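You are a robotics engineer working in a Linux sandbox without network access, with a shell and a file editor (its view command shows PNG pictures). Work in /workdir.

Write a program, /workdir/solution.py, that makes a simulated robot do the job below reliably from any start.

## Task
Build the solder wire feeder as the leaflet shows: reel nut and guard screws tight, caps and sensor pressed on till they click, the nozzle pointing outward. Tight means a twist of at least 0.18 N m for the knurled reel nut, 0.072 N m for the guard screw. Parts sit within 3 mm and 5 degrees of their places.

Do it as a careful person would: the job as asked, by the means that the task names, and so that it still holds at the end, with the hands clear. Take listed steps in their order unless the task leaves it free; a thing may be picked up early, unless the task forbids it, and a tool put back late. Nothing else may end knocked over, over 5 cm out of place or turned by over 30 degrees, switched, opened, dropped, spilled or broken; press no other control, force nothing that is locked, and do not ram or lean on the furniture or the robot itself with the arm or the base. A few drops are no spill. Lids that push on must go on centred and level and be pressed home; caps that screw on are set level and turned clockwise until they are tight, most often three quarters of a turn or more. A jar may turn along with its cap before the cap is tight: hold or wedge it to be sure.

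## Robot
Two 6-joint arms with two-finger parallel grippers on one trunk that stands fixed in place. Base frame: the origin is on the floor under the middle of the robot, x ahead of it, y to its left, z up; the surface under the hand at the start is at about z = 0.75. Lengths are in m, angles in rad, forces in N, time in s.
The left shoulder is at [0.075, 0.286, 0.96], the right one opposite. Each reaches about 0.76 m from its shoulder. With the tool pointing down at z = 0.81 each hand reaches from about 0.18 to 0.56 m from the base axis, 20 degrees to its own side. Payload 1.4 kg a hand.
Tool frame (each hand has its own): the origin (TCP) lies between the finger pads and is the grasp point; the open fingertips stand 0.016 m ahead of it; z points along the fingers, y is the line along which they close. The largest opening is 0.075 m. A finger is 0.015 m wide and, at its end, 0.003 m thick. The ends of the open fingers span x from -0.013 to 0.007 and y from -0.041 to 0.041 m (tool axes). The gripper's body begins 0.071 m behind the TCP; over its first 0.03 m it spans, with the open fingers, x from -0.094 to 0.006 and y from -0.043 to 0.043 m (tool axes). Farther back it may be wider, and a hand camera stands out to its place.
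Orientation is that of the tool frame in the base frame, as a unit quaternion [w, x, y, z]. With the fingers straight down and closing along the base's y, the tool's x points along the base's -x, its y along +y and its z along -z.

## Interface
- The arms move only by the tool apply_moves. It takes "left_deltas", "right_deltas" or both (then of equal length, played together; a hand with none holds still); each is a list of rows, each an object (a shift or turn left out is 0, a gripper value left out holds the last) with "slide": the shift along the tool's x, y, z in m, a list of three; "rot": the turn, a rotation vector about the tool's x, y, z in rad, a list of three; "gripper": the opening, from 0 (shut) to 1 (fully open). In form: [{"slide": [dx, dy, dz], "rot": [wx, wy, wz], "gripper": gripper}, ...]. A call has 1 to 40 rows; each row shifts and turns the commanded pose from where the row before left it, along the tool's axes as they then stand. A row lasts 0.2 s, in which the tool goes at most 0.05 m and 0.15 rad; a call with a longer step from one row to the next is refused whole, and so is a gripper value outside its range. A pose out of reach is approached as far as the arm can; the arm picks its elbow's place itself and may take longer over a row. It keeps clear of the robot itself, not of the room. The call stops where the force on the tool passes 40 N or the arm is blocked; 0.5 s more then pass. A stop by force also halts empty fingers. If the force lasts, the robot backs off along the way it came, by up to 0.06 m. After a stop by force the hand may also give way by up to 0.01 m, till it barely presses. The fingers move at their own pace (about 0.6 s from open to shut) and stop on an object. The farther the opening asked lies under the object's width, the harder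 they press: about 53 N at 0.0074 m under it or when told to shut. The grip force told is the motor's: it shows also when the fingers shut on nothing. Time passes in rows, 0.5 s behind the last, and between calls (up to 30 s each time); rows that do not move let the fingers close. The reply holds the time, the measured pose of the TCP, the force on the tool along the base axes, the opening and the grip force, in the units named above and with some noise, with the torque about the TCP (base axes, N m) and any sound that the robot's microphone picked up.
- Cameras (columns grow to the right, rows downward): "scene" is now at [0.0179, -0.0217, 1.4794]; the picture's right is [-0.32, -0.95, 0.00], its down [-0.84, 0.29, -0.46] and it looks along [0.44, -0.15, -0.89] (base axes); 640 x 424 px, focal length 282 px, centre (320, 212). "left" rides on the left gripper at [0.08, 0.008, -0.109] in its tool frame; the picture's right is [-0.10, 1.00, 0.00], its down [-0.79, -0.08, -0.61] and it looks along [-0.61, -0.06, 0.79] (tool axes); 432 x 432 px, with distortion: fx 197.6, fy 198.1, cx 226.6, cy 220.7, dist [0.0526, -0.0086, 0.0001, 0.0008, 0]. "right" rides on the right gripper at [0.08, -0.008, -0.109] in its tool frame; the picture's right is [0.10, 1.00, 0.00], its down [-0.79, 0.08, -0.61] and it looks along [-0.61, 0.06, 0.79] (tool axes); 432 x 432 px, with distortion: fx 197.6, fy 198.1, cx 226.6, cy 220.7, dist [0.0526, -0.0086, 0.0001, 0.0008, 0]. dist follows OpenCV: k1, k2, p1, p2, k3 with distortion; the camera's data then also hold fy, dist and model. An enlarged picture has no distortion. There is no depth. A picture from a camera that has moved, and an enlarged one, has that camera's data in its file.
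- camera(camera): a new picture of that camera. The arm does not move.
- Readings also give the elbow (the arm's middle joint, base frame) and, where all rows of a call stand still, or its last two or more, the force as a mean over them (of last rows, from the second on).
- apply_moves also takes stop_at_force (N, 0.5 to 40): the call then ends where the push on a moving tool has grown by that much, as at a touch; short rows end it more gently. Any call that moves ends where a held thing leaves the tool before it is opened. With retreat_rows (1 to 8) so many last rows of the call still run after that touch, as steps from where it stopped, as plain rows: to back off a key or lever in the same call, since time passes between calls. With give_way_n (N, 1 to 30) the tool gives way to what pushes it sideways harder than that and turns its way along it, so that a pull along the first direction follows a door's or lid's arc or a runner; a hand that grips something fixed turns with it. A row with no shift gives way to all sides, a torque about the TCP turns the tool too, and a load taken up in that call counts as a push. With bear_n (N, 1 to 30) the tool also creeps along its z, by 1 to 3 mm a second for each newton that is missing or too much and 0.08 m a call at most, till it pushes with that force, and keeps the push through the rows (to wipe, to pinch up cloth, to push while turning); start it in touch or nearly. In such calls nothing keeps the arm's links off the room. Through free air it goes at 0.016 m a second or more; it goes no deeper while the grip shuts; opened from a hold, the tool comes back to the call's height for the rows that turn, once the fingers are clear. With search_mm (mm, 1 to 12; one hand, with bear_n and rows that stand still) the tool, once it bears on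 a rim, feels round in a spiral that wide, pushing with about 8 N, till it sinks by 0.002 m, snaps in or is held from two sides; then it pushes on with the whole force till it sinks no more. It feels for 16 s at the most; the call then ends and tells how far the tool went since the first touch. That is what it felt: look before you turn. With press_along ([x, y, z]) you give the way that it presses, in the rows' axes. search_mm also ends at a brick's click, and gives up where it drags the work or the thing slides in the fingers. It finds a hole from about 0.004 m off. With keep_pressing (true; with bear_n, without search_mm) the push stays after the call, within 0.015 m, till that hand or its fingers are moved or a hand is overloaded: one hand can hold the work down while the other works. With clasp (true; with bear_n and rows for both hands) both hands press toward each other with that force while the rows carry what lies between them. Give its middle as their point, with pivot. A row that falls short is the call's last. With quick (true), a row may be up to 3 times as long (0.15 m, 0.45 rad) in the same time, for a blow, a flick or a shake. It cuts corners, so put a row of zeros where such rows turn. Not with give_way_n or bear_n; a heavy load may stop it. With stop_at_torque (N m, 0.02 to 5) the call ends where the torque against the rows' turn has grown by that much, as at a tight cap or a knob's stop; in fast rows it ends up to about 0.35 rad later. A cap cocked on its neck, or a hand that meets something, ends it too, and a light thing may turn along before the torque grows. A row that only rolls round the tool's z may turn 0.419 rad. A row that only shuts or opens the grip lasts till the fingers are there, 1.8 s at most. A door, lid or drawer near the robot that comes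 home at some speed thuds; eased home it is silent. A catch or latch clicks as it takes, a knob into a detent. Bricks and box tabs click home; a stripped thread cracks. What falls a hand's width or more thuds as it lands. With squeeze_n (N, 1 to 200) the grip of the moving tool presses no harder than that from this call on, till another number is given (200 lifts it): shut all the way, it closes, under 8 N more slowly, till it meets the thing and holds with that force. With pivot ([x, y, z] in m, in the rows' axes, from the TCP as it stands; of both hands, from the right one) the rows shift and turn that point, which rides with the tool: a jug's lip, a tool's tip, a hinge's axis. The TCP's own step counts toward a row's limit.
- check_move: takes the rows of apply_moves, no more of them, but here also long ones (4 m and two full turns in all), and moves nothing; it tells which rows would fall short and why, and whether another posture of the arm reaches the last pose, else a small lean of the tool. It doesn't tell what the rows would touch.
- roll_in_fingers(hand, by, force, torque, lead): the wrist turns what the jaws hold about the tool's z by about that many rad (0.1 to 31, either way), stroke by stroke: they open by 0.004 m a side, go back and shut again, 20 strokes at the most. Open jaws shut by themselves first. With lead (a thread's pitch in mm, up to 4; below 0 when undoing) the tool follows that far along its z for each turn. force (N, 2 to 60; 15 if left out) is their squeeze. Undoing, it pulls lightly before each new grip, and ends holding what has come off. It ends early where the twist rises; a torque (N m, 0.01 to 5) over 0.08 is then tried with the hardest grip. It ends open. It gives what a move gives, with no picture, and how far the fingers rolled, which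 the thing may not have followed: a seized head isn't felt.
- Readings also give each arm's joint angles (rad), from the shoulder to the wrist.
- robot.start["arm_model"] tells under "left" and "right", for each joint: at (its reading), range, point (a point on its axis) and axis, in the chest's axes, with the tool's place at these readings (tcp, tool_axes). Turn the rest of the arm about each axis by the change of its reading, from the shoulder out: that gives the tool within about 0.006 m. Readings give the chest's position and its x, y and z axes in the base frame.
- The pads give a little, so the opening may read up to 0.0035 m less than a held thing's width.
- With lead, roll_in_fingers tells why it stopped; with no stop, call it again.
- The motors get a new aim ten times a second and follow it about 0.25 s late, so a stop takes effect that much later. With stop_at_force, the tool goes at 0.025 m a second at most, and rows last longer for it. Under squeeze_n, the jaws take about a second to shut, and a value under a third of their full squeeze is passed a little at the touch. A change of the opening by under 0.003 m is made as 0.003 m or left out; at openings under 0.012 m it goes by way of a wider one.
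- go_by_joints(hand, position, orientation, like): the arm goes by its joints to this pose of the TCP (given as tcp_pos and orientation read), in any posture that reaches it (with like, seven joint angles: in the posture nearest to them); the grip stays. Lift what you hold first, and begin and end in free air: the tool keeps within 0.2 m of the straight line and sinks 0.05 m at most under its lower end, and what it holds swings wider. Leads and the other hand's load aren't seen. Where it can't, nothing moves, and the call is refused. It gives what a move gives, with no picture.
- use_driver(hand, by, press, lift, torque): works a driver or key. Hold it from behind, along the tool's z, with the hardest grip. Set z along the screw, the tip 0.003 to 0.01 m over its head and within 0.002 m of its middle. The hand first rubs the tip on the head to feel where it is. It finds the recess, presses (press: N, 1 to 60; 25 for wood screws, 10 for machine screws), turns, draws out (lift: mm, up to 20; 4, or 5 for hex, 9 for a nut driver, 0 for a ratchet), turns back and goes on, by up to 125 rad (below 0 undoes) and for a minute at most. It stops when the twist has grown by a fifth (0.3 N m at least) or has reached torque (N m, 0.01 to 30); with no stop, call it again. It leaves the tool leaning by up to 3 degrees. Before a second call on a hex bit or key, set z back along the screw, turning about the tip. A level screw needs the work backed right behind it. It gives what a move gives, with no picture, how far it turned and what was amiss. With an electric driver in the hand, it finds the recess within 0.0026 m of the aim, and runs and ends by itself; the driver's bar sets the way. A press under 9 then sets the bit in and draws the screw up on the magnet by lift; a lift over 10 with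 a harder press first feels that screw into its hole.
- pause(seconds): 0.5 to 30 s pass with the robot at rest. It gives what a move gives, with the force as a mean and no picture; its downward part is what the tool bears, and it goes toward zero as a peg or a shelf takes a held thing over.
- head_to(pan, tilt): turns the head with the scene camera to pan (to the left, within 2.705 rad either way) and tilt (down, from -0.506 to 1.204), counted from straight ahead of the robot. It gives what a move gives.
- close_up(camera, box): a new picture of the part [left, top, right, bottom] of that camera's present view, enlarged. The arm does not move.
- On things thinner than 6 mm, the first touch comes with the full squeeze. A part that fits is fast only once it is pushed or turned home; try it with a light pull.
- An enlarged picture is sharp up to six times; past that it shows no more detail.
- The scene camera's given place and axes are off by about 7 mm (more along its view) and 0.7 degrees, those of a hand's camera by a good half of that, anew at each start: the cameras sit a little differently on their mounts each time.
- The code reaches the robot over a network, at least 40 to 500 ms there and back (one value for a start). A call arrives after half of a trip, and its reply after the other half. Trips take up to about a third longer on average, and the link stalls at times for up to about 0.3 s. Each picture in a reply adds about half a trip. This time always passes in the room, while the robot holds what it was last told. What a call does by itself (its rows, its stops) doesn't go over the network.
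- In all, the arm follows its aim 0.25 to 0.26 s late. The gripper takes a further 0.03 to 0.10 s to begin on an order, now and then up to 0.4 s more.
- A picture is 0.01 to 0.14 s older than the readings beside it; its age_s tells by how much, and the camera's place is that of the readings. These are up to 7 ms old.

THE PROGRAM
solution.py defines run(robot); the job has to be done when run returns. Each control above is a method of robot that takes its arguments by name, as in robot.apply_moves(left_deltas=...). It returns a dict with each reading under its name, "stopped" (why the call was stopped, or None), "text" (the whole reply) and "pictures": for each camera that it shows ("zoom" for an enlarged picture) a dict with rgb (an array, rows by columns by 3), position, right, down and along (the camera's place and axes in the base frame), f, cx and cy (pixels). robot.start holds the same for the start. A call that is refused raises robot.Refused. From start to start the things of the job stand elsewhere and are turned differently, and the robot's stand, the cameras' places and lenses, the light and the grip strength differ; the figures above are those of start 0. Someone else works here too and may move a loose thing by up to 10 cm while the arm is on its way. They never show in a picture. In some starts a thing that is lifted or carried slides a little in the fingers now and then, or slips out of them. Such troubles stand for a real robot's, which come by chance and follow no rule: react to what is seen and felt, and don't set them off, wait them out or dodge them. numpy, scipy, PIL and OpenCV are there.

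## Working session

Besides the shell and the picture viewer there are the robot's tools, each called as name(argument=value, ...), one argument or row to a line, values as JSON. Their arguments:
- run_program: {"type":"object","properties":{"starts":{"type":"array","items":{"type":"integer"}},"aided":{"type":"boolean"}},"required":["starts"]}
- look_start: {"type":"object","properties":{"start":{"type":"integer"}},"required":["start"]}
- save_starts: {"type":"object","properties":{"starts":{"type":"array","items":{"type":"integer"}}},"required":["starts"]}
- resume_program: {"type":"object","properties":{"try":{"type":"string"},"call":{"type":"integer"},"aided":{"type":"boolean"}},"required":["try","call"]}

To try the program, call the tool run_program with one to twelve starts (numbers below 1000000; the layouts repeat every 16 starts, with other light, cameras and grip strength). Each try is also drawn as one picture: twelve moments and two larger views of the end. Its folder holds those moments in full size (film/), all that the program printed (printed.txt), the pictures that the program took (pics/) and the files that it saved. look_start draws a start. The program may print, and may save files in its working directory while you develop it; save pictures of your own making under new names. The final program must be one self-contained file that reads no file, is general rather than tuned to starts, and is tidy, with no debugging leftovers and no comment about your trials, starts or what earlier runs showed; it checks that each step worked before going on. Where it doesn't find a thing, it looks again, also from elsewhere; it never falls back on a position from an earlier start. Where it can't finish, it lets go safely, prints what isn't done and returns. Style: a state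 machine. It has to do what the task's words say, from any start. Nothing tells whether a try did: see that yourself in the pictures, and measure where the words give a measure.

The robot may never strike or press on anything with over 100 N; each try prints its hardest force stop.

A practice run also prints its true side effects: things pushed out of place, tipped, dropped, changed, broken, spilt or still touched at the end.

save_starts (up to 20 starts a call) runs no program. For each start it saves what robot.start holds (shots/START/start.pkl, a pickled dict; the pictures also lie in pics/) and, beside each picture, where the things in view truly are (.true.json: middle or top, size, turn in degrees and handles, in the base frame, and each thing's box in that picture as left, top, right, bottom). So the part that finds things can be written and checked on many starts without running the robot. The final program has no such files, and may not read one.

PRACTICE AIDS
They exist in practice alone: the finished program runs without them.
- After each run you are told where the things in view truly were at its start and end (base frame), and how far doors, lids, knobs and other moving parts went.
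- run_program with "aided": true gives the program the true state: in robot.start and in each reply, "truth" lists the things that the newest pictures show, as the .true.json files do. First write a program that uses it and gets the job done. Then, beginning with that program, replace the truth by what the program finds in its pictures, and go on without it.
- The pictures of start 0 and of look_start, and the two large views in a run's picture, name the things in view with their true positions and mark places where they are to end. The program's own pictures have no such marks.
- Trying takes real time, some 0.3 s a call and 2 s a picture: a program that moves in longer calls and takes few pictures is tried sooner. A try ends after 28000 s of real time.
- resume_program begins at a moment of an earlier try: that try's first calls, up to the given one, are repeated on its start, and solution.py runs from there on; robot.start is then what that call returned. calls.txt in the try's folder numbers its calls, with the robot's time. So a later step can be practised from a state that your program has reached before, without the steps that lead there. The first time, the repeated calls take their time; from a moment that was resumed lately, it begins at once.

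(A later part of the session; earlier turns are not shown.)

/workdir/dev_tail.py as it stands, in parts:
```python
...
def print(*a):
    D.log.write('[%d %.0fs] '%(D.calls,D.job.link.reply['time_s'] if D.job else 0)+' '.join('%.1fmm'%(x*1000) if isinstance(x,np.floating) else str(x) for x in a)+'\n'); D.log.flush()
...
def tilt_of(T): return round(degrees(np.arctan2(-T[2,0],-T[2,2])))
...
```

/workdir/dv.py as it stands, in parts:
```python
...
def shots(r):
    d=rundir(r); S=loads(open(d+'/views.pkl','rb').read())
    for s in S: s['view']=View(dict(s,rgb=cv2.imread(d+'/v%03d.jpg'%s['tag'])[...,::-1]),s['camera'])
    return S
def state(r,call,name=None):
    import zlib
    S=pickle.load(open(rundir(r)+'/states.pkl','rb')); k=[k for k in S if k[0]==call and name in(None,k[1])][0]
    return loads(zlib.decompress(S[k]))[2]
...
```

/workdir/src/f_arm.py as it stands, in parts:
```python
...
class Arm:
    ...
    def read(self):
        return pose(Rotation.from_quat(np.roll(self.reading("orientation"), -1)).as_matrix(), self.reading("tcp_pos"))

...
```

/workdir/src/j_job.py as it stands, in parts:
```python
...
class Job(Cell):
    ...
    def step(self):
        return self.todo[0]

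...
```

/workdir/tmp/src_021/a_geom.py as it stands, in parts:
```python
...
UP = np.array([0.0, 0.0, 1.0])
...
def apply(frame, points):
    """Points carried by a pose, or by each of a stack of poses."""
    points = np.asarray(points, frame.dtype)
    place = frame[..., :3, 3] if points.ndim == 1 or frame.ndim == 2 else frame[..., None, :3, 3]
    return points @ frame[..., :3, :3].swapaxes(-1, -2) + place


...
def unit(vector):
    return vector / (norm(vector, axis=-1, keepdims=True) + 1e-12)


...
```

run_program(
  starts=[49,50,58,60],
  aided=true,
)

```text
start 49: the program ran to its end; ended at 1223 s after 584 calls; force stops 0; side effects: none; picture: runs/023_start49/film.png
truly, at the start (base frame, m): feeder chassis middle [0.465, -0.18, 0.806], turned 81.0 degrees; brake disc middle [0.677, -0.137, 0.754], turned 67.0 degrees; solder wire reel middle [0.686, 0.119, 0.768], turned -75.0 degrees; reel collar middle [0.35, -0.238, 0.755], turned -167.0 degrees; drive roller middle [0.367, -0.494, 0.756], turned -8.0 degrees; pinch roller middle [0.53, -0.524, 0.756], turned -30.0 degrees; inlet guide middle [0.639, -0.248, 0.764], turned -133.0 degrees; outlet nozzle middle [0.592, -0.033, 0.764], turned -91.0 degrees; roller guard middle [0.435, -0.414, 0.754], turned -90.0 degrees; knurled reel nut middle [0.402, -0.016, 0.757], turned 50.0 degrees; roller cap middle [0.575, -0.54, 0.755], turned -172.0 degrees; roller cap middle [0.72, -0.204, 0.755], turned 130.0 degrees; wire sensor middle [0.459, 0.102, 0.758], turned -141.0 degrees; guard screw middle [0.422, -0.348, 0.753], turned 155.0 degrees; electric cross screwdriver middle [0.664, -0.42, 0.909], turned -90.0 degrees; way bar (green end pushed in: it drives in; red: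 o middle [0.659, -0.42, 0.858], slid to 0.005 (shut -0.005, open 0.005)
truly, at the end (base frame, m): feeder chassis middle [0.465, -0.18, 0.806], turned 81.0 degrees; solder wire reel middle [0.453, -0.256, 0.824], turned -113.0 degrees; reel collar middle [0.453, -0.256, 0.847], turned -176.0 degrees; drive roller middle [0.459, -0.133, 0.806], turned 20.0 degrees; pinch roller middle [0.484, -0.137, 0.806], turned -9.0 degrees; inlet guide middle [0.466, -0.171, 0.802], turned -99.0 degrees; outlet nozzle middle [0.479, -0.086, 0.802], turned 82.0 degrees; roller guard middle [0.472, -0.135, 0.83], turned -99.0 degrees; knurled reel nut middle [0.454, -0.256, 0.866], turned -9.0 degrees; roller cap middle [0.484, -0.137, 0.817], turned -117.0 degrees; wire sensor middle [0.461, -0.204, 0.807], turned 81.0 degrees; guard screw middle [0.507, -0.14, 0.834], turned 47.0 degrees
truly, parts that move: way bar (green end pushed in: it drives in; red: o slides from -5 (shut) to 5 (open) mm: 5 at the start, 5 to 5 on the way, 5 at the end; electric cross screwdriver shaft turns from 0 (shut) to 360 (open) degrees: -0 at the start, -0 to -0 on the way, -0 at the end
[] left 0 calls 584 sim 1223s real 2071s

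start 50: the program ran to its end; ended at 968 s after 461 calls; force stops 0; side effects: none; picture: runs/023_start50/film.png
truly, at the start (base frame, m): feeder chassis middle [0.41, -0.144, 0.806], turned -88.0 degrees; brake disc middle [0.234, 0.043, 0.754], turned 33.0 degrees; solder wire reel middle [0.534, -0.147, 0.768], turned 125.0 degrees; reel collar middle [0.303, -0.09, 0.755], turned -42.0 degrees; drive roller middle [0.513, -0.031, 0.756], turned 23.0 degrees; pinch roller middle [0.505, -0.236, 0.756], turned 152.0 degrees; inlet guide middle [0.454, 0.026, 0.764], turned 178.0 degrees; outlet nozzle middle [0.487, 0.081, 0.764], turned -131.0 degrees; roller guard middle [0.31, -0.419, 0.754], turned 0.0 degrees; knurled reel nut middle [0.338, 0.279, 0.757], turned 46.0 degrees; roller cap middle [0.295, 0.054, 0.755], turned 21.0 degrees; roller cap middle [0.232, -0.151, 0.755], turned 61.0 degrees; wire sensor middle [0.339, 0.015, 0.758], turned 70.0 degrees; guard screw middle [0.277, -0.039, 0.753], turned 7.0 degrees; guard screw middle [0.377, -0.523, 0.753], turned 53.0 degrees; cross screwdriver middle [0.515, -0.403, 0.851], turned -90.0 degrees
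truly, at the end (base frame, m): feeder chassis middle [0.409, -0.144, 0.806], turned -88.0 degrees; brake disc middle [0.407, -0.068, 0.802], turned 172.0 degrees; solder wire reel middle [0.406, -0.068, 0.824], turned 127.0 degrees; reel collar middle [0.406, -0.068, 0.847], turned -10.0 degrees; drive roller middle [0.423, -0.189, 0.806], turned 32.0 degrees; pinch roller middle [0.399, -0.19, 0.806], turned 109.0 degrees; inlet guide middle [0.41, -0.154, 0.802], turned -88.0 degrees; outlet nozzle middle [0.413, -0.239, 0.802], turned -88.0 degrees; roller guard middle [0.411, -0.189, 0.83], turned 92.0 degrees; knurled reel nut middle [0.407, -0.068, 0.866], turned 8.0 degrees; roller cap middle [0.399, -0.19, 0.817], turned -59.0 degrees; roller cap middle [0.423, -0.189, 0.817], turned 80.0 degrees; wire sensor middle [0.409, -0.12, 0.807], turned -88.0 degrees; guard screw middle [0.447, -0.188, 0.834], turned -31.0 degrees; cross screwdriver middle [0.515, -0.403, 0.851], turned -90.0 degrees; electric cross screwdriver middle [0.514, -0.32, 0.909], turned -90.0 degrees
truly, parts that move: way bar (green end pushed in: it drives in; red: o slides from -5 (shut) to 5 (open) mm: 5 at the start, 5 to 5 on the way, 5 at the end; electric cross screwdriver shaft turns from 0 (shut) to 360 (open) degrees: -0 at the start, -0 to -0 on the way, -0 at the end
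[] left 0 calls 461 sim 968s real 1639s

start 58: the program ran to its end; ended at 1542 s after 610 calls; force stops 0; side effects: none; picture: runs/023_start58/film.png
truly, at the start (base frame, m): feeder chassis middle [0.461, -0.128, 0.806], turned 31.0 degrees; brake disc middle [0.217, 0.102, 0.754], turned -153.0 degrees; solder wire reel middle [0.355, 0.103, 0.768], turned -87.0 degrees; reel collar middle [0.569, 0.156, 0.755], turned 58.0 degrees; drive roller middle [0.279, -0.316, 0.756], turned -176.0 degrees; pinch roller middle [0.305, -0.199, 0.756], turned -53.0 degrees; inlet guide middle [0.291, -0.02, 0.764], turned -88.0 degrees; outlet nozzle middle [0.487, 0.13, 0.764], turned -71.0 degrees; roller guard middle [0.282, -0.413, 0.754], turned 139.0 degrees; knurled reel nut middle [0.474, 0.002, 0.757], turned 84.0 degrees; roller cap middle [0.3, -0.489, 0.755], turned 168.0 degrees; roller cap middle [0.217, -0.29, 0.755], turned -17.0 degrees; wire sensor middle [0.304, 0.234, 0.758], turned 104.0 degrees; guard screw middle [0.356, -0.435, 0.753], turned -83.0 degrees; guard screw middle [0.349, -0.262, 0.753], turned 170.0 degrees; electric cross screwdriver middle [0.514, -0.32, 0.909], turned -90.0 degrees
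truly, at the end (base frame, m): feeder chassis middle [0.461, -0.128, 0.806], turned 31.0 degrees; brake disc middle [0.395, -0.167, 0.802], turned -168.0 degrees; solder wire reel middle [0.396, -0.167, 0.824], turned -88.0 degrees; reel collar middle [0.395, -0.167, 0.847], turned 14.0 degrees; inlet guide middle [0.47, -0.124, 0.802], turned -149.0 degrees; outlet nozzle middle [0.543, -0.08, 0.802], turned 31.0 degrees; roller guard middle [0.499, -0.106, 0.831], turned -152.0 degrees; knurled reel nut middle [0.396, -0.167, 0.866], turned 18.0 degrees; wire sensor middle [0.44, -0.141, 0.807], turned 30.0 degrees; guard screw middle [0.622, -0.197, 0.758], turned 11.0 degrees; cross screwdriver middle [0.515, -0.403, 0.851], turned -90.0 degrees; electric cross screwdriver middle [0.514, -0.32, 0.909], turned -90.0 degrees; way bar (green end pushed in: it drives in; red: o middle [0.509, -0.32, 0.858], slid to 0.005 (shut -0.005, open 0.005); electric cross screwdriver shaft middle [0.515, -0.32, 0.805], turned to -0.0 degrees (shut 0.0, open 360.0)
truly, parts that move: electric cross screwdriver shaft turns from 0 (shut) to 360 (open) degrees: -0 at the start, -0 to -0 on the way, -0 at the end; way bar (green end pushed in: it drives in; red: o slides from -5 (shut) to 5 (open) mm: 5 at the start, 5 to 5 on the way, 5 at the end
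["the guard screw can't be reached"] left 0 calls 610 sim 1542s real 2568s

start 60: the program ran to its end; ended at 1086 s after 452 calls; force stops 0; side effects: none; picture: runs/023_start60/film.png
truly, at the start (base frame, m): feeder chassis middle [0.418, -0.284, 0.806], turned 176.0 degrees; brake disc middle [0.519, -0.168, 0.754], turned 90.0 degrees; solder wire reel middle [0.619, -0.19, 0.768], turned -25.0 degrees; reel collar middle [0.441, 0.008, 0.755], turned 12.0 degrees; drive roller middle [0.443, -0.158, 0.756], turned 28.0 degrees; pinch roller middle [0.473, -0.415, 0.756], turned -47.0 degrees; inlet guide middle [0.479, 0.056, 0.764], turned -114.0 degrees; outlet nozzle middle [0.361, 0.036, 0.764], turned 34.0 degrees; roller guard middle [0.437, -0.544, 0.754], turned 169.0 degrees; knurled reel nut middle [0.357, -0.105, 0.757], turned -54.0 degrees; roller cap middle [0.414, -0.207, 0.755], turned -90.0 degrees; roller cap middle [0.341, -0.194, 0.755], turned 63.0 degrees; wire sensor middle [0.437, -0.068, 0.758], turned -120.0 degrees; guard screw middle [0.375, -0.547, 0.753], turned -144.0 degrees; electric cross screwdriver middle [0.614, -0.42, 0.909], turned -90.0 degrees; way bar (green end pushed in: it drives in; red: o middle [0.609, -0.42, 0.858], slid to 0.005 (shut -0.005, open 0.005)
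truly, at the end (base frame, m): feeder chassis middle [0.418, -0.285, 0.806], turned 176.0 degrees; solder wire reel middle [0.494, -0.289, 0.824], turned -42.0 degrees; reel collar middle [0.494, -0.289, 0.847], turned -20.0 degrees; drive roller middle [0.371, -0.294, 0.806], turned -4.0 degrees; pinch roller middle [0.373, -0.269, 0.806], turned 160.0 degrees; inlet guide middle [0.408, -0.284, 0.802], turned 176.0 degrees; outlet nozzle middle [0.323, -0.278, 0.802], turned 176.0 degrees; roller guard middle [0.372, -0.281, 0.83], turned -4.0 degrees; knurled reel nut middle [0.494, -0.29, 0.866], turned 36.0 degrees; roller cap middle [0.371, -0.294, 0.817], turned 98.0 degrees; roller cap middle [0.373, -0.269, 0.817], turned -31.0 degrees; wire sensor middle [0.442, -0.286, 0.807], turned 177.0 degrees; guard screw middle [0.37, -0.317, 0.834], turned 77.0 degrees; guard screw middle [0.374, -0.245, 0.834], turned 43.0 degrees
truly, parts that move: way bar (green end pushed in: it drives in; red: o slides from -5 (shut) to 5 (open) mm: 5 at the start, 5 to 5 on the way, 5 at the end; electric cross screwdriver shaft turns from 0 (shut) to 360 (open) degrees: -0 at the start, -0 to -0 on the way, -0 at the end
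[] left 0 calls 452 sim 1086s real 1838s
```

```bash
cd /workdir && for s in 49 50 58 60; do echo "== $s"; python lg.py 023_start$s; done
```

```text
== 49
 SURVEY@6 ['guard screw'] S S
32 87s pinch roller 0.5 r20>20 e[-0.5 1 0.4] I seat1.00/-0.7
57 126s drive roller 0.2 r10>10 e[-1 0 -0.9] I seat0.98/0.3
80 163s roller cap 0.9 r28>28 e[-0.2 0.3 -0.7] I snap18 seat0.87/-1.2
106 208s roller cap 2.5 r44>44 e[-1 3.2 0.5] I snap18 seat0.95/-0.6
132 248s sensor 6.8 l0>0 stage [415.5 89.5]
151 290s sensor 4.0 r44>-30 stage [410 -520]
170 333s sensor 0.1 r0>0 e[-0.5 -0.1 0.1] I snap18 seat0.79/-0.4
192 368s inlet guide 2.1 r28>28 REPLAN@203 e[0.8 1.2 -0.9] I seat0.73/-0.8
214 405s nozzle 4.4 r35>35 stage [422 -508.7] MISS@219
222 424s nozzle 6.0 r35>35 stage [422 -508.7] lying0.00@224 lying0.00@224 lying0.00@224 lying0.00@224 lying0.00@224 lying0.00@224 lying0.00@224 SURVEY@224 S
235 436s nozzle 3.9 l44>44 stage [469.2 26.1]
249 486s nozzle 0.7 r20>20 e[-1.7 0.4 0.7] I e[-2.1 0.4 0.5] I seat0.89/-0.9
279 538s guard 0.2 r0>0 {stopped in row 5 (right hand): the held thing left the tool@291} REPLAN@291 LOST@291 SURVEY@291 S
302 567s guard 0.2 r0>0 e[-0.6 0.8 0.4] I seat0.96/-1.1
327 628s guard screw 1.2 r-30>49 lying0.58@329 lying0.53@329 e[-0.1 -0.2 -0.3] I seat0.94/-3.9 TRUE [0.1 0.8 5] tilt 0 yaw -7
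348 673s guard screw 2.7 r0>79 REPLAN@364 SET_ASIDE@364
371 728s guard screw 1.2 r-30>49 lying0.54@373 lying0.57@373 e[1.4 0.4 -0.4] I e[0.3 0 -0.6] I e[1 0.2 0] I seat0.98/-4.2 TRUE [-1.2 0.5 5] tilt 0 yaw -2
410 800s FASTEN right 200 10 (2 strokes 188)
428 857s FASTEN right 200 0 (1 strokes 199)
440 891s brake disc 2.0 r44>44 e[1.5 -0.7 -0.5] I e[0.7 0 -1] I e[0.5 -0.4 -0.4] I seat1.00/-0.9
477 964s reel 4.2 l44>44 stage [490 50] held0.59@492 SET_ASIDE@492
499 1008s reel 1.1 r28>28 e[-0.6 -1 -0.9] I seat0.86/-0.5
523 1055s collar 0.4 r0>0 lying0.59@525 lying0.14@525 e[-0.4 1.7 -0.4] I seat0.90/-0.8
547 1108s reel nut 0.1 r0>0 e[-1 1.5 0.4] I pull 4.6mm [-3.9 1.2 -12.6] seat0.75/-1.8 TRUE [-0.8 -1 6.5] tilt 0 yaw 5
573 1172s FASTEN right 200 0 (1 strokes 200) The feeder is built.
== 50
 SURVEY@6 S
29 48s pinch roller 2.4 r-10>-10 e[-0.4 0.1 -1.5] I seat0.98/0.9
54 120s drive roller 0.6 r20>20 e[-0.2 0.3 0.1] I seat0.97/-0.
77 154s roller cap 0.6 r0>0 e[0.1 0.4 -1.6] I snap18 seat0.74/-0.9
101 195s roller cap 2.0 r-20>-20 e[-0.8 1 -2.1] I snap18 seat0.92/-0.1
124 231s sensor 6.0 r40>-30 stage [280 -260]
144 273s sensor 0.5 r0>0 e[-0.2 -0.1 0.4] I snap18 seat0.76/-0.4
165 305s inlet guide 0.8 r20>20 e[0.7 0.3 0.3] I seat0.73/-0.4
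183 339s nozzle 3.0 l0>0 stage [318.8 17.4]
198 372s nozzle 0.3 r10>10 e[0.6 0.6 1.1] I seat0.86/-0.5
216 406s guard 0.1 r0>0 e[-0.1 0.7 0.7] I seat0.92/-0.8
236 450s guard screw 2.2 r40>-39 e[0.4 0.8 -3] I e[0.3 0.7 -2.6] I seat0.98/-5.2 TRUE [-0.2 0.4 5] tilt 0 yaw 3
264 505s guard screw 4.1 r0>0 stage [298.6 -312.3]
280 539s guard screw 1.2 r-30>49 REPLAN@292 SET_ASIDE@292
299 582s guard screw 1.5 r-20>59 lying0.52@301 e[0.4 2.4 0.4] I e[-0.1 2.3 -0.3] I e[-0.3 1 0] I seat0.86/-3.2 TRUE [-0.7 0.4 5] tilt 0 yaw -1
337 648s FASTEN right 200 0 (1 strokes 200)
347 690s FASTEN right 200 0 (1 strokes 200)
358 720s brake disc 1.8 r-20>-20 e[-0.3 -0.4 0.3] I seat1.00/-0.8
379 762s reel 0.3 r0>0 e[-1.1 -0.1 -0.8] I seat0.87/0.5
400 805s collar 0.4 r0>0 e[-0.8 0.5 -0.6] I seat0.85/-0.6
423 851s reel nut 1.4 l28>28 e[0 -3 1.1] I pull 3.8mm [-0.5 0.1 -4.6] seat0.77/-0.7 TRUE [0 0.7 6.5] tilt 0 yaw -5
450 912s FASTEN right 200 0 (1 strokes 200) The feeder is built.
== 58
 SURVEY@6 S
29 52s pinch roller 0.3 r0>0 e[-0.3 -0.2 -0.4] I seat0.96/0.2
54 133s drive roller 0.4 r-10>-10
56 143s drive roller 0.4 r-10>-10 e[0 0.2 -1] I seat0.92/-0.8
79 184s roller cap 0.3 r0>0 e[0.3 -0.7 -1.1] I snap18 seat0.68/-0.3
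101 229s roller cap 1.4 r-20>-20 e[-0.5 -0.3 -2.3] I snap18 seat0.84/0.2
124 276s sensor 6.6 l0>0 stage [364.5 289.5]
142 318s sensor 3.7 l-30>47 stage [370 -0]
160 354s sensor 0.1 r0>0 e[-0.7 -0.1 0.1] I snap18 seat0.81/0.1
182 399s inlet guide 0.2 r0>0 e[-0.7 1.5 1.8] I seat0.85/-1.4
199 434s nozzle 3.2 l10>10 stage [359.2 -6.1] lying0.00@202 lying0.00@202 lying0.00@202 lying0.00@202 lying0.00@202 lying0.00@202 lying0.00@202 SURVEY@202 S
213 457s nozzle 3.6 l35>35 stage [361.2 -2.6]
228 512s nozzle 0.6 r20>20 e[-1.5 -0.5 0.3] I seat0.81/-1.1
249 556s guard 0.4 r0>0 e[-0.1 -0.9 0.4] I seat0.92/-1.1
272 606s guard screw 0.1 r10>0 SNATCH 0 lying0.34@274
274 629s guard screw 4.2 r0>0 stage [296.1 -76.8]
290 666s guard screw 1.4 r-20>59 lying0.57@292 lying0.39@292 e[1.6 0.1 -0.3] I seat0.74/-1.5 TRUE [1.8 -0.9 7] tilt 6 yaw -2
312 710s guard screw 5.3 r10>10 stage [296.1 -76.8] lying0.17@314 lying0.22@314 SURVEY@314 S
325 727s guard screw 0.1 r11>0 SNATCH 0 lying0.32@327
327 756s guard screw 4.5 r0>0 stage [376 -5] SET_ASIDE@339
346 806s guard screw 4.0 r0>0 stage [376 -5]
362 839s guard screw 1.4 r-10>69 e[0.7 -1.1 0.1] I e[0.8 -0.3 0.1] I e[0.5 -0.6 0.4] I seat0.68/-0.6 TRUE [1.2 -0.2 7] tilt 10 yaw -2
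398 914s FASTEN right 200 10 seat0.33/7.5
412 947s FASTEN right 200 10 seat0.33/8.
423 972s FASTEN right 200 10 seat0.33/9 GONE@435 SURVEY@435 ['guard screw'] S ['guard screw'] S ['guard screw'] S lying0.13@453 lying0.07@453 ['guard screw'] S ['guard screw'] S ['guard screw'] S lying0.15@460 lying0.16@460 ['guard screw'] S ['guard screw'] S lying0.00@464 lying0.00@464 ['guard screw'] S ['guard screw'] S lying0.56@468 lying0.25@468 lying0.31@468 S SURVEY@468 S SURVEY@479 S TROUBLE the guard screw can't be reached GIVE_UP@489
489 1122s FASTEN right 200 10 (1 strokes 200)
499 1225s brake disc 2.8 r-20>-20 e[-0.5 0.3 -0.6] I seat1.00/-0.2
520 1268s reel 0.7 r0>0 e[1.1 0.4 -1.5] I seat0.83/0.6
540 1314s collar 2.2 l35>35 e[0.1 0.8 0.2] I seat0.96/-1.6
562 1368s reel nut 0.4 r0>0 e[-1 -0.2 1] I pull 2.6mm [0.1 -0.2 -1.5] e[-0.8 -2.1 1.9] I pull 5.2mm [-2.9 0.1 -11.9] seat0.82/-2.2 TRUE [0.2 0 6.5] tilt 0 yaw 5
600 1486s FASTEN right 200 0 (1 strokes 200) The feeder is built.
== 60
 SURVEY@6 NOCHASSIS@27 NOCHASSIS@29 S
35 65s pinch roller 0.6 r-10>-10 e[0.3 0.8 -0.6] I seat0.99/0.7
59 146s drive roller 0.1 r0>0 e[-0.1 1.3 -1.9] I seat0.92/0.8
83 193s roller cap 0.2 r10>10 e[-1.5 1.3 -1.7] I snap18 seat0.77/-0.1
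108 242s roller cap 0.1 r0>0 e[0.1 1.4 -2.3] I snap18 seat0.85/1.
132 295s sensor 4.9 l44>-30 stage [370 -30]
151 342s sensor 0.1 r0>0 e[0.5 0.1 0.5] I snap18 seat0.76/-0.1
174 389s inlet guide 1.4 r28>28 REPLAN@184 e[0.3 0.2 0] I seat0.72/-0.5
194 432s nozzle 1.4 r-10>-10 e[-0.8 -0.8 -1.6] I seat0.90/0.5
213 474s guard 0.1 r0>0 e[0.8 1 -0.4] I seat0.97/-0.5
232 523s guard screw 1.4 r-30>49 e[1.6 -1.7 -4.7] I NOCHASSIS@253 e[1.6 -1.5 -4.3] I e[1.8 -1.2 -4.2] I REPLAN@272 e[-0.1 1.3 -0.6] I seat0.43/8.4 seat0.94/-3 TRUE [0.6 0.2 5] tilt 0 yaw -1
288 652s guard screw 1.7 r-30>49 e[-1.4 -0.6 -1] I e[-0.4 0.6 -0.9] I seat0.94/-3.4 TRUE [0.6 0.3 5] tilt 0 yaw 7
320 724s FASTEN right 200 0 (1 strokes 199)
330 770s FASTEN right 200 0 (1 strokes 199)
342 810s brake disc 0.4 r10>10 e[0 0.4 0] I seat1.00/-1.
367 860s reel 1.1 r28>28 e[0.1 0.3 -1.8] I seat0.83/0.5
388 905s collar 0.7 r0>0 e[0.7 -0.3 0.1] I seat0.91/-1.2
414 961s reel nut 0.1 r0>0 e[0.9 1.9 0.9] I pull 4.7mm [-3.7 2 -10.1] seat0.80/-2 TRUE [-0.2 -0.3 6.5] tilt 0 yaw -2
442 1033s FASTEN right 200 0 (1 strokes 200) The feeder is built.
```

```bash
cd /workdir && python lg.py 023_start58 245 440; cat t31.py
```

```text
247 CHECK 
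248 chassis right 0.84 3164 [0.9 -1.2 0.7] [0.2 -0.4 -0.3]
249 seated 0.81 [0.1 -0.3 -1.1] [-0.4 0.3 -0.1]
249 truth-seat [-0.5 -1.1 0] tilt 0 yaw 0
249 PICK guard [271.3 -414.9 750.3] cost 0.4 right tilt 0>0 mount
251 lying guard 0.94 [-3.2 2.1 0.5] [-0.8 0.9 0.1]
254 touch 2.1mm 1.7mm [0.1 0.8 7.8]
259 HOVER 
261 held guard 0.93 w45.1 [-2 0.1 2.1] [0.1 -0.3 0.3]
262 chassis right 0.77 1841 [0.9 -0.8 0] [-0.3 0.2 0]
262 truth-est [-0.1 -0.9 0.4] tilt 1 est 1 yaw -1
262 INSERT 
266 settle 4 True [1 0.1 0.6] [-0.1 0 0.1]
267 at [-0.6 0.4 -1] [0 0.1 0.1] [0.1 1.2 5.8]
267 at [-0.6 0.4 -1] [0 0.1 0.1] [0.1 1.2 5.8]
267 RELEASE 
270 CHECK 
271 chassis right 0.82 1787 [0.6 0.4 0.8] [-0.4 0.3 0.2]
272 seated 0.92 [-0.5 -0.3 -1.1] [0.5 -0.5 0]
272 truth-seat [0.1 -0.9 0] tilt 0 yaw 0
272 cpu 12s
272 PICK guard screw [338.1 -265.6 766.2] cost 0.1 right tilt 10>0 SNATCH 0
274 lying guard screw 0.34 [-1.5 1.5 -0.9] [-0.1 0 0]
274 lying guard screw 0.61 [-0.5 2.5 -0.1] [0 0 121.2]
274 PICK guard screw [338.8 -442.3 752] cost 4.2 right tilt 0>0 stage [296.1 -76.8]
276 lying guard screw 0.70 [-3.5 4.3 -0.2] [0 0 -8.5]
279 touch 1.0mm 0.1mm [-2.4 1 5.9]
283 STAGE 
285 held guard screw 0.86 w14.9 [-1.7 3.6 2] [0.6 -0.7 -3.5]
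287 put [0.9 -0.9 1.3] [-0.1 0 -0.2] [-0.2 -0.8 5.8]
290 PICK guard screw [296.1 -76.8 752.1] cost 1.4 right tilt -20>59 mount
292 lying guard screw 0.57 [-1.8 -4.3 0.3] [0 0 -1]
292 lying guard screw 0.39 [0.1 -2.1 -0.1] [-0.1 0 0]
295 touch 4.0mm 2.8mm [-0.4 0.7 5.9]
299 HOVER 
301 held guard screw 0.84 w7.7 [-0.5 0 1.6] [0 -0.4 0]
302 chassis right 0.86 2685 [-2.1 -0.4 -0.4] [-0.1 -0.1 0]
302 truth-est [1.6 0.1 -0.3] tilt 1 est 0 yaw -1
302 INSERT 
306 settle 4 True [0.7 0.5 1] [0.1 -0.1 -0.1]
307 at [1.4 0.9 -1.4] [0.2 -0.4 -0.1] [-2.2 -0.6 3.5]
307 at [1.4 0.9 -1.4] [0.2 -0.4 -0.1] [-2.2 -0.6 3.5]
307 RELEASE 
310 CHECK 
311 chassis right 0.67 2426 [-0.3 0 0] [0.1 0.1 -0.1]
312 seated 0.74 [0.3 -0.1 -1.5] [0.2 -1 0]
312 truth-seat [1.8 -0.9 7] tilt 6 yaw -2
312 PICK guard screw [333.5 -256.4 753] cost 5.3 right tilt 10>10 stage [296.1 -76.8]
314 lying guard screw 0.17 [7.4 3.4 -0.1] [0 0 -94.5]
314 lying guard screw 0.22 [0.4 5 0.7] [0 0 -0]
314 SURVEY 
325 TAKE_STOCK 
325 stock 5 missing []
325 SEARCH 
325 stock 5 missing []
325 cpu 9s
325 PICK guard screw [338.9 -264.9 766.1] cost 0.1 right tilt 11>0 SNATCH 0
327 lying guard screw 0.32 [-2.3 2.2 0.1] [0 0 -0]
327 lying guard screw 0.65 [-0.7 3.6 0.1] [0 0 122.4]
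327 PICK guard screw [334 -254.8 753.5] cost 4.5 right tilt 0>0 stage [376 -5]
329 lying guard screw 0.68 [0.5 2.4 -4.5] [0 0 -0.1]
333 touch 1.4mm 2.7mm [-1.1 0.8 5.3]
337 STAGE 
339 held guard screw 0.83 w7.7 [-4.3 0.4 5.1] [0 -6.8 0.2]
339 SET_ASIDE 
339 STAGE 
341 held guard screw 0.71 w7.7 [-0.9 0.1 0.8] [0 -1.1 0.1]
343 put [0.5 -0.7 0] [-0.3 -0.1 -0.1] [0.1 1 4.5]
346 PICK guard screw [366.1 6.8 752.4] cost 4.0 right tilt 0>0 stage [376 -5]
348 lying guard screw 0.71 [1.3 -0.9 -0.7] [-0.1 0 -0.9]
351 touch 2.5mm 1.8mm [0 0.6 5.4]
355 STAGE 
357 held guard screw 0.93 w7.7 [0.2 0.2 1.4] [-0.1 1.3 -0.3]
359 put [0.2 0.6 1] [0.4 0.1 0.2] [1 -0.2 7.1]
362 PICK guard screw [376 -5 752.4] cost 1.4 right tilt -10>69 mount
364 lying guard screw 0.68 [-1 0.7 -4] [0 0 4.9]
367 touch 3.3mm 4.4mm [-2.5 -2.7 6.9]
371 HOVER 
373 held guard screw 0.63 w7.7 [1.3 0.5 0.9] [0 0.3 0.1]
374 chassis right 0.80 2357 [-1.7 -0.4 0.8] [0.2 0.2 -0.7]
374 truth-est [0.7 -1.1 0.1] tilt 4 est 1 yaw -2
374 INSERT 
378 at [2.2 0.9 1.6] [0.5 -0.6 0] [-0.8 0.3 2.7]
378 WITHDRAW 
379 HOVER 
381 held guard screw 0.71 w7.7 [-0.9 0.1 1.5] [0 0 0.1]
382 chassis right 0.78 2311 [-1.3 0.4 0.9] [0.1 -0.1 -0.2]
382 truth-est [0.8 -0.3 0.1] tilt 4 est 1 yaw -1
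382 INSERT 
385 at [1.5 1 1.2] [0.9 -0.7 0.1] [0.1 0.5 2.1]
385 WITHDRAW 
386 HOVER 
388 held guard screw 0.74 w7.7 [-0.9 0.1 1.6] [0 0.1 0.1]
389 chassis right 0.75 2321 [-1.1 0.8 0.9] [0.2 0 -0.3]
389 truth-est [0.5 -0.6 0.4] tilt 4 est 0 yaw -1
389 INSERT 
393 at [0.3 1.2 -0.7] [0.4 -0.5 0] [0.3 0.3 2.3]
393 at [0.3 1.2 -0.7] [0.4 -0.5 0] [0.3 0.3 2.3]
393 RELEASE 
396 CHECK 
397 chassis right 0.72 2273 [-1.4 1.8 0.7] [0.2 0 -0.2]
398 seated 0.68 [0 -0.1 -0.6] [0 -0.2 0.1]
398 truth-seat [1.2 -0.2 7] tilt 10 yaw -2
398 FASTEN 
398 turning right 200 10
400 chassis right 0.81 2547 [2.3 -1.2 0.1] [0.1 0.4 0.4]
403 floor -0.1mm [2.5 1.3 6]
411 chassis right 0.89 2472 [0.5 -0.4 -0.7] [-0.1 0.3 0.3]
412 seated 0.33 [0.3 0 7.5] [-0.2 0.3 0]
412 FASTEN 
412 turning right 200 10
414 chassis right 0.88 2457 [0.5 0.3 0.5] [-0.2 0.3 0.1]
416 floor 0.1mm [4.1 2.7 6.1]
422 chassis right 0.89 2477 [0.1 0.2 -0.5] [-0.1 0.3 0.2]
423 seated 0.33 [0.2 -0.1 8] [0 0.3 0]
423 FASTEN 
423 turning right 200 10
425 chassis right 0.89 2444 [-0.1 0.5 -0.4] [0.1 0.3 0.3]
427 floor 0.3mm [-1.5 -0.3 5.2]
434 chassis right 0.83 2479 [0 0.3 -0.8] [0.2 0.4 0.2]
435 seated 0.33 [-0.1 0 9] [0 0 0.1]
435 GONE 
435 SURVEY 

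from dv import *
ims=[]
for a in sys.argv[1:]:
    r,tags=a.split(':'); S=shots(r)
    for s in S:
        if any(int(t.split('-')[0])<=s['tag']<=int(t.split('-')[-1]) for t in tags.split(',')): ims.append(draw(s['view'],[(s['shape'],s['pose'])],others=s['others'],text='%s %d %s %.2f'%(r[-2:],s['tag'],s['name'],s['q'])))
n=len(ims); sheet(ims,min(n,3) if n<7 else 4 if n<13 else 6,scale=1 if n<7 else .85 if n<13 else .7)
```

```bash
cd /workdir && export OMP_NUM_THREADS=1 && python t31.py 023_start58:274,276,285,292,302,311,312,314,327,329,397,411
```

```text
(no output)
```

View /workdir/tmp/a.png

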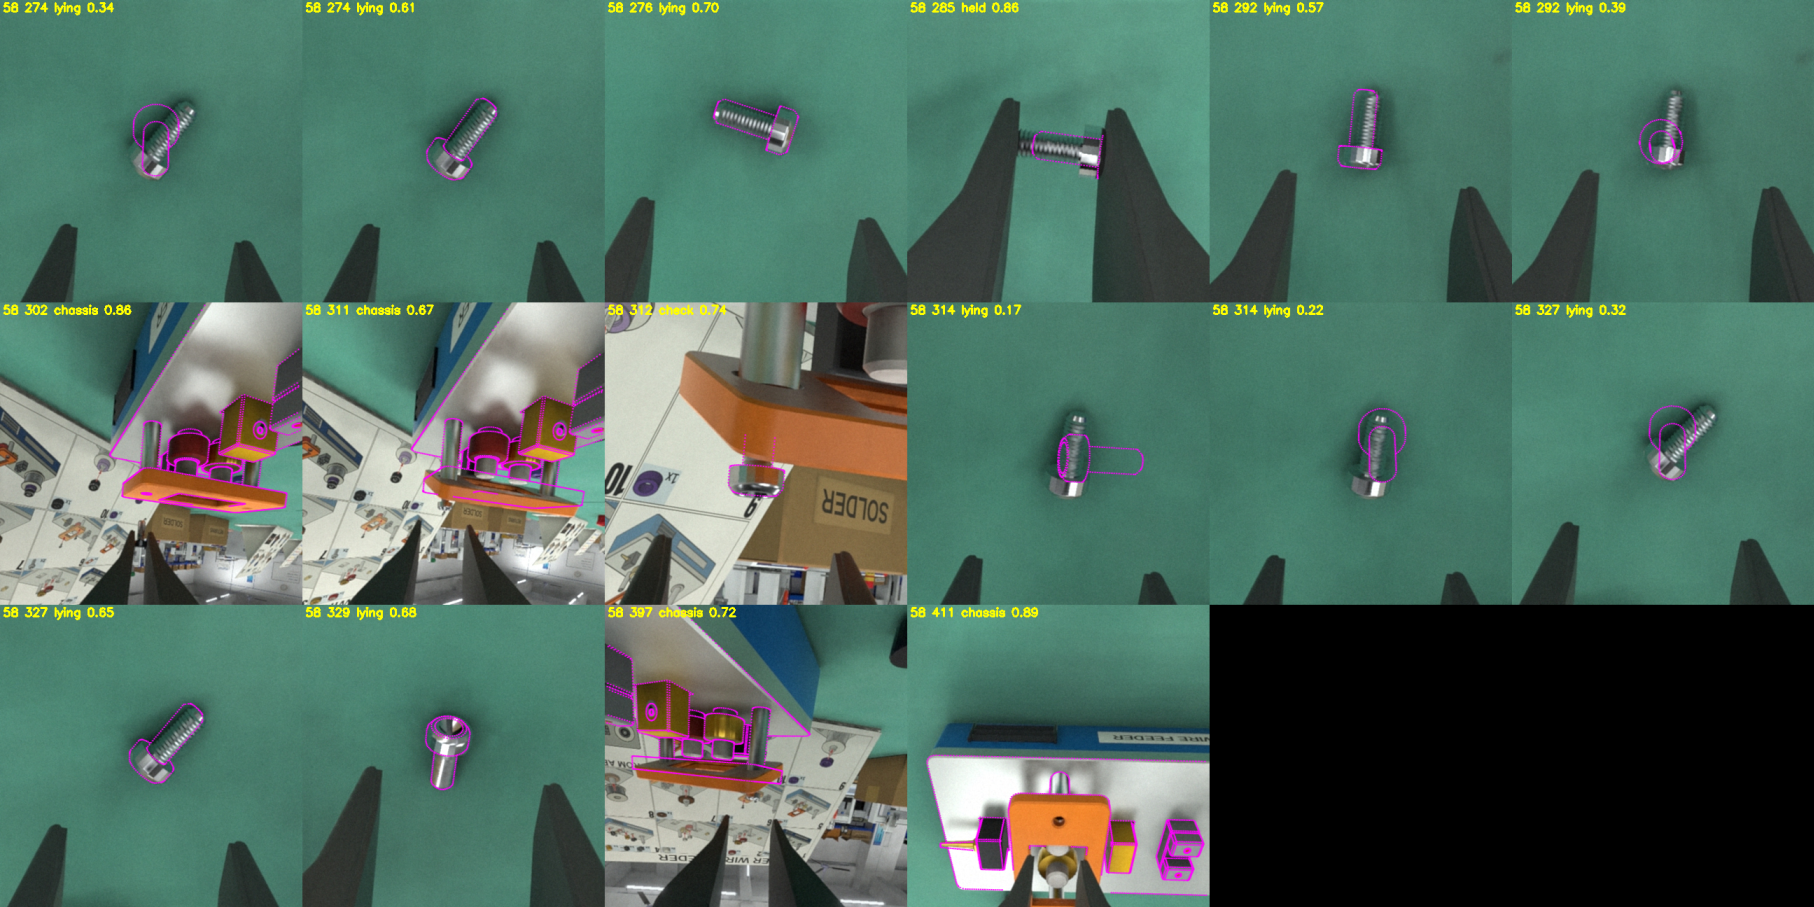

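```bash
cd /workdir && export OMP_NUM_THREADS=1 && cat dv.py | head -40; cat > t37.py <<'E'
from dv import *
import re,glob
for r in sys.argv[1:]:
  for d in sorted(glob.glob('runs/%s*'%r)):
    run=d.split('/')[1]; L=open(d+'/log.txt').read().split('\n'); S=shots(run)
    for l in L:
        m=re.match(r'\[(\d+) \d+s\] +truth-est \[(.*?)\] tilt (\d+)',l)
        if not m: continue
        c=int(m.group(1)); e=np.array(m.group(2).split(),float); job=state(run,c,'insert'); job=job[-1] if isinstance(job,tuple) else job
        arm=job.arm; T=arm.tool; e=job.sighted[:3,:3]@e
        side=unit(T[:3,1]*(1,1,0)); fw=np.cross(side,UP); A=np.array([fw,side,UP])
        h=[s for s in S if s['name']=='held' and s['tag']<=c][-1]; mid=h['shape'].middle
        est=apply(T@arm.held,mid); raw=apply(h['pose'],mid)-est; ray=unit(est-(T@arm.mount)[:3,3])
        print(run[-2:],c,'%-12s'%job.step.kind.name,arm.name[0],'%3d'%tilt_of(T),'err',A@e,'raw',A@raw*1000,'ray',A@ray,'along %.1f raw %.1f q%.2f'%(e@ray,raw@ray*1000,h['q']))
E
python t37.py 023 | sed 's/  */ /g' | sort -k3,4 -s
```

```text
import pickle, json, glob, os, sys
_g={'__name__':'sol'}
for _f in sorted(glob.glob('/workdir/src/[a-z]_*.py')): exec(compile(open(_f).read(),_f,'exec'),_g)
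_g['KINDS']=tuple(_g[k] for k in 'DISC COLLAR NUT PINCH_ROLLER DRIVE_ROLLER REEL CAP INLET NOZZLE SENSOR GUARD SCREW'.split())
globals().update({k:v for k,v in _g.items() if k!='__name__'})
def campose(pic): return camera_pose(pic)
def ortho(T): return T
def view_of(pic): return View(pic,campose(pic))
def view_file(f):
    p=json.load(open(f+'.json')); p['rgb']=cv2.imread(f+'.png')[...,::-1].copy(); return view_of(p)
def loads(b,robot=None):
    import io
    class U(pickle.Unpickler):
        def persistent_load(self,p):
            t,i=p
            return robot if t=='robot' else KINDS[i] if t=='kind' else STEPS[i] if t=='step' else KINDS[i].shape if t=='shape' else jaws_shape(i) if t=='jaws' else CHASSIS.carrying([(KINDS[k].shape,np.array(p)) for k,p in i]) if t=='asm' else _g[i]
    return U(io.BytesIO(b)).load()
def rundir(r): return glob.glob(f'/workdir/runs/{r}*')[0]
def shots(r):
    d=rundir(r); S=loads(open(d+'/views.pkl','rb').read())
    for s in S: s['view']=View(dict(s,rgb=cv2.imread(d+'/v%03d.jpg'%s['tag'])[...,::-1]),s['camera'])
    return S
def state(r,call,name=None):
    import zlib
    S=pickle.load(open(rundir(r)+'/states.pkl','rb')); k=[k for k in S if k[0]==call and name in(None,k[1])][0]
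    return loads(zlib.decompress(S[k]))[2]
def delta(a,b,m=np.zeros(3),ax=np.eye(3)): return '%s %s'%((apply(a,m)-apply(b,m))@ax*1000,degrees(rotvec(a@inv(b)))@ax)
def draw(v,items,k=1,others=(),text=''):
    im=cv2.resize(np.uint8(v.rgb.clip(0,255)),None,fx=k,fy=k,interpolation=cv2.INTER_CUBIC)
    for sh,T in items:
        _,px,n,l=v.outline(sh,T,others,most=5000)
        for p in px: cv2.circle(im,tuple(np.int32(((p+.5)*k-.5)*8)),4,(255,0,255),-1,cv2.LINE_AA,3)
    cv2.putText(im,text,(4,16),0,.55,(255,255,0),2)
    return im
def sheet(ims,cols,f='/workdir/tmp/a.png',scale=1):
    h=max(i.shape[0] for i in ims); w=max(i.shape[1] for i in ims)
    M=np.zeros((h*((len(ims)+cols-1)//cols),w*cols,3),np.uint8)
    for k,i in enumerate(ims): M[k//cols*h:k//cols*h+i.shape[0],k%cols*w:k%cols*w+i.shape[1]]=i
    if scale!=1: M=cv2.resize(M,None,fx=scale,fy=scale,interpolation=cv2.INTER_AREA)
    cv2.imwrite(f,M[...,::-1])Traceback (most recent call last):
  File "/workdir/t37.py", line 14, in <module>
    print(run[-2:],c,'%-12s'%job.step.kind.name,arm.name[0],'%3d'%tilt_of(T),'err',A@e,'raw',A@raw*1000,'ray',A@ray,'along %.1f raw %.1f q%.2f'%(e@ray,raw@ray*1000,h['q']))
                                                                  ^^^^^^^
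NameError: name 'tilt_of' is not defined
```

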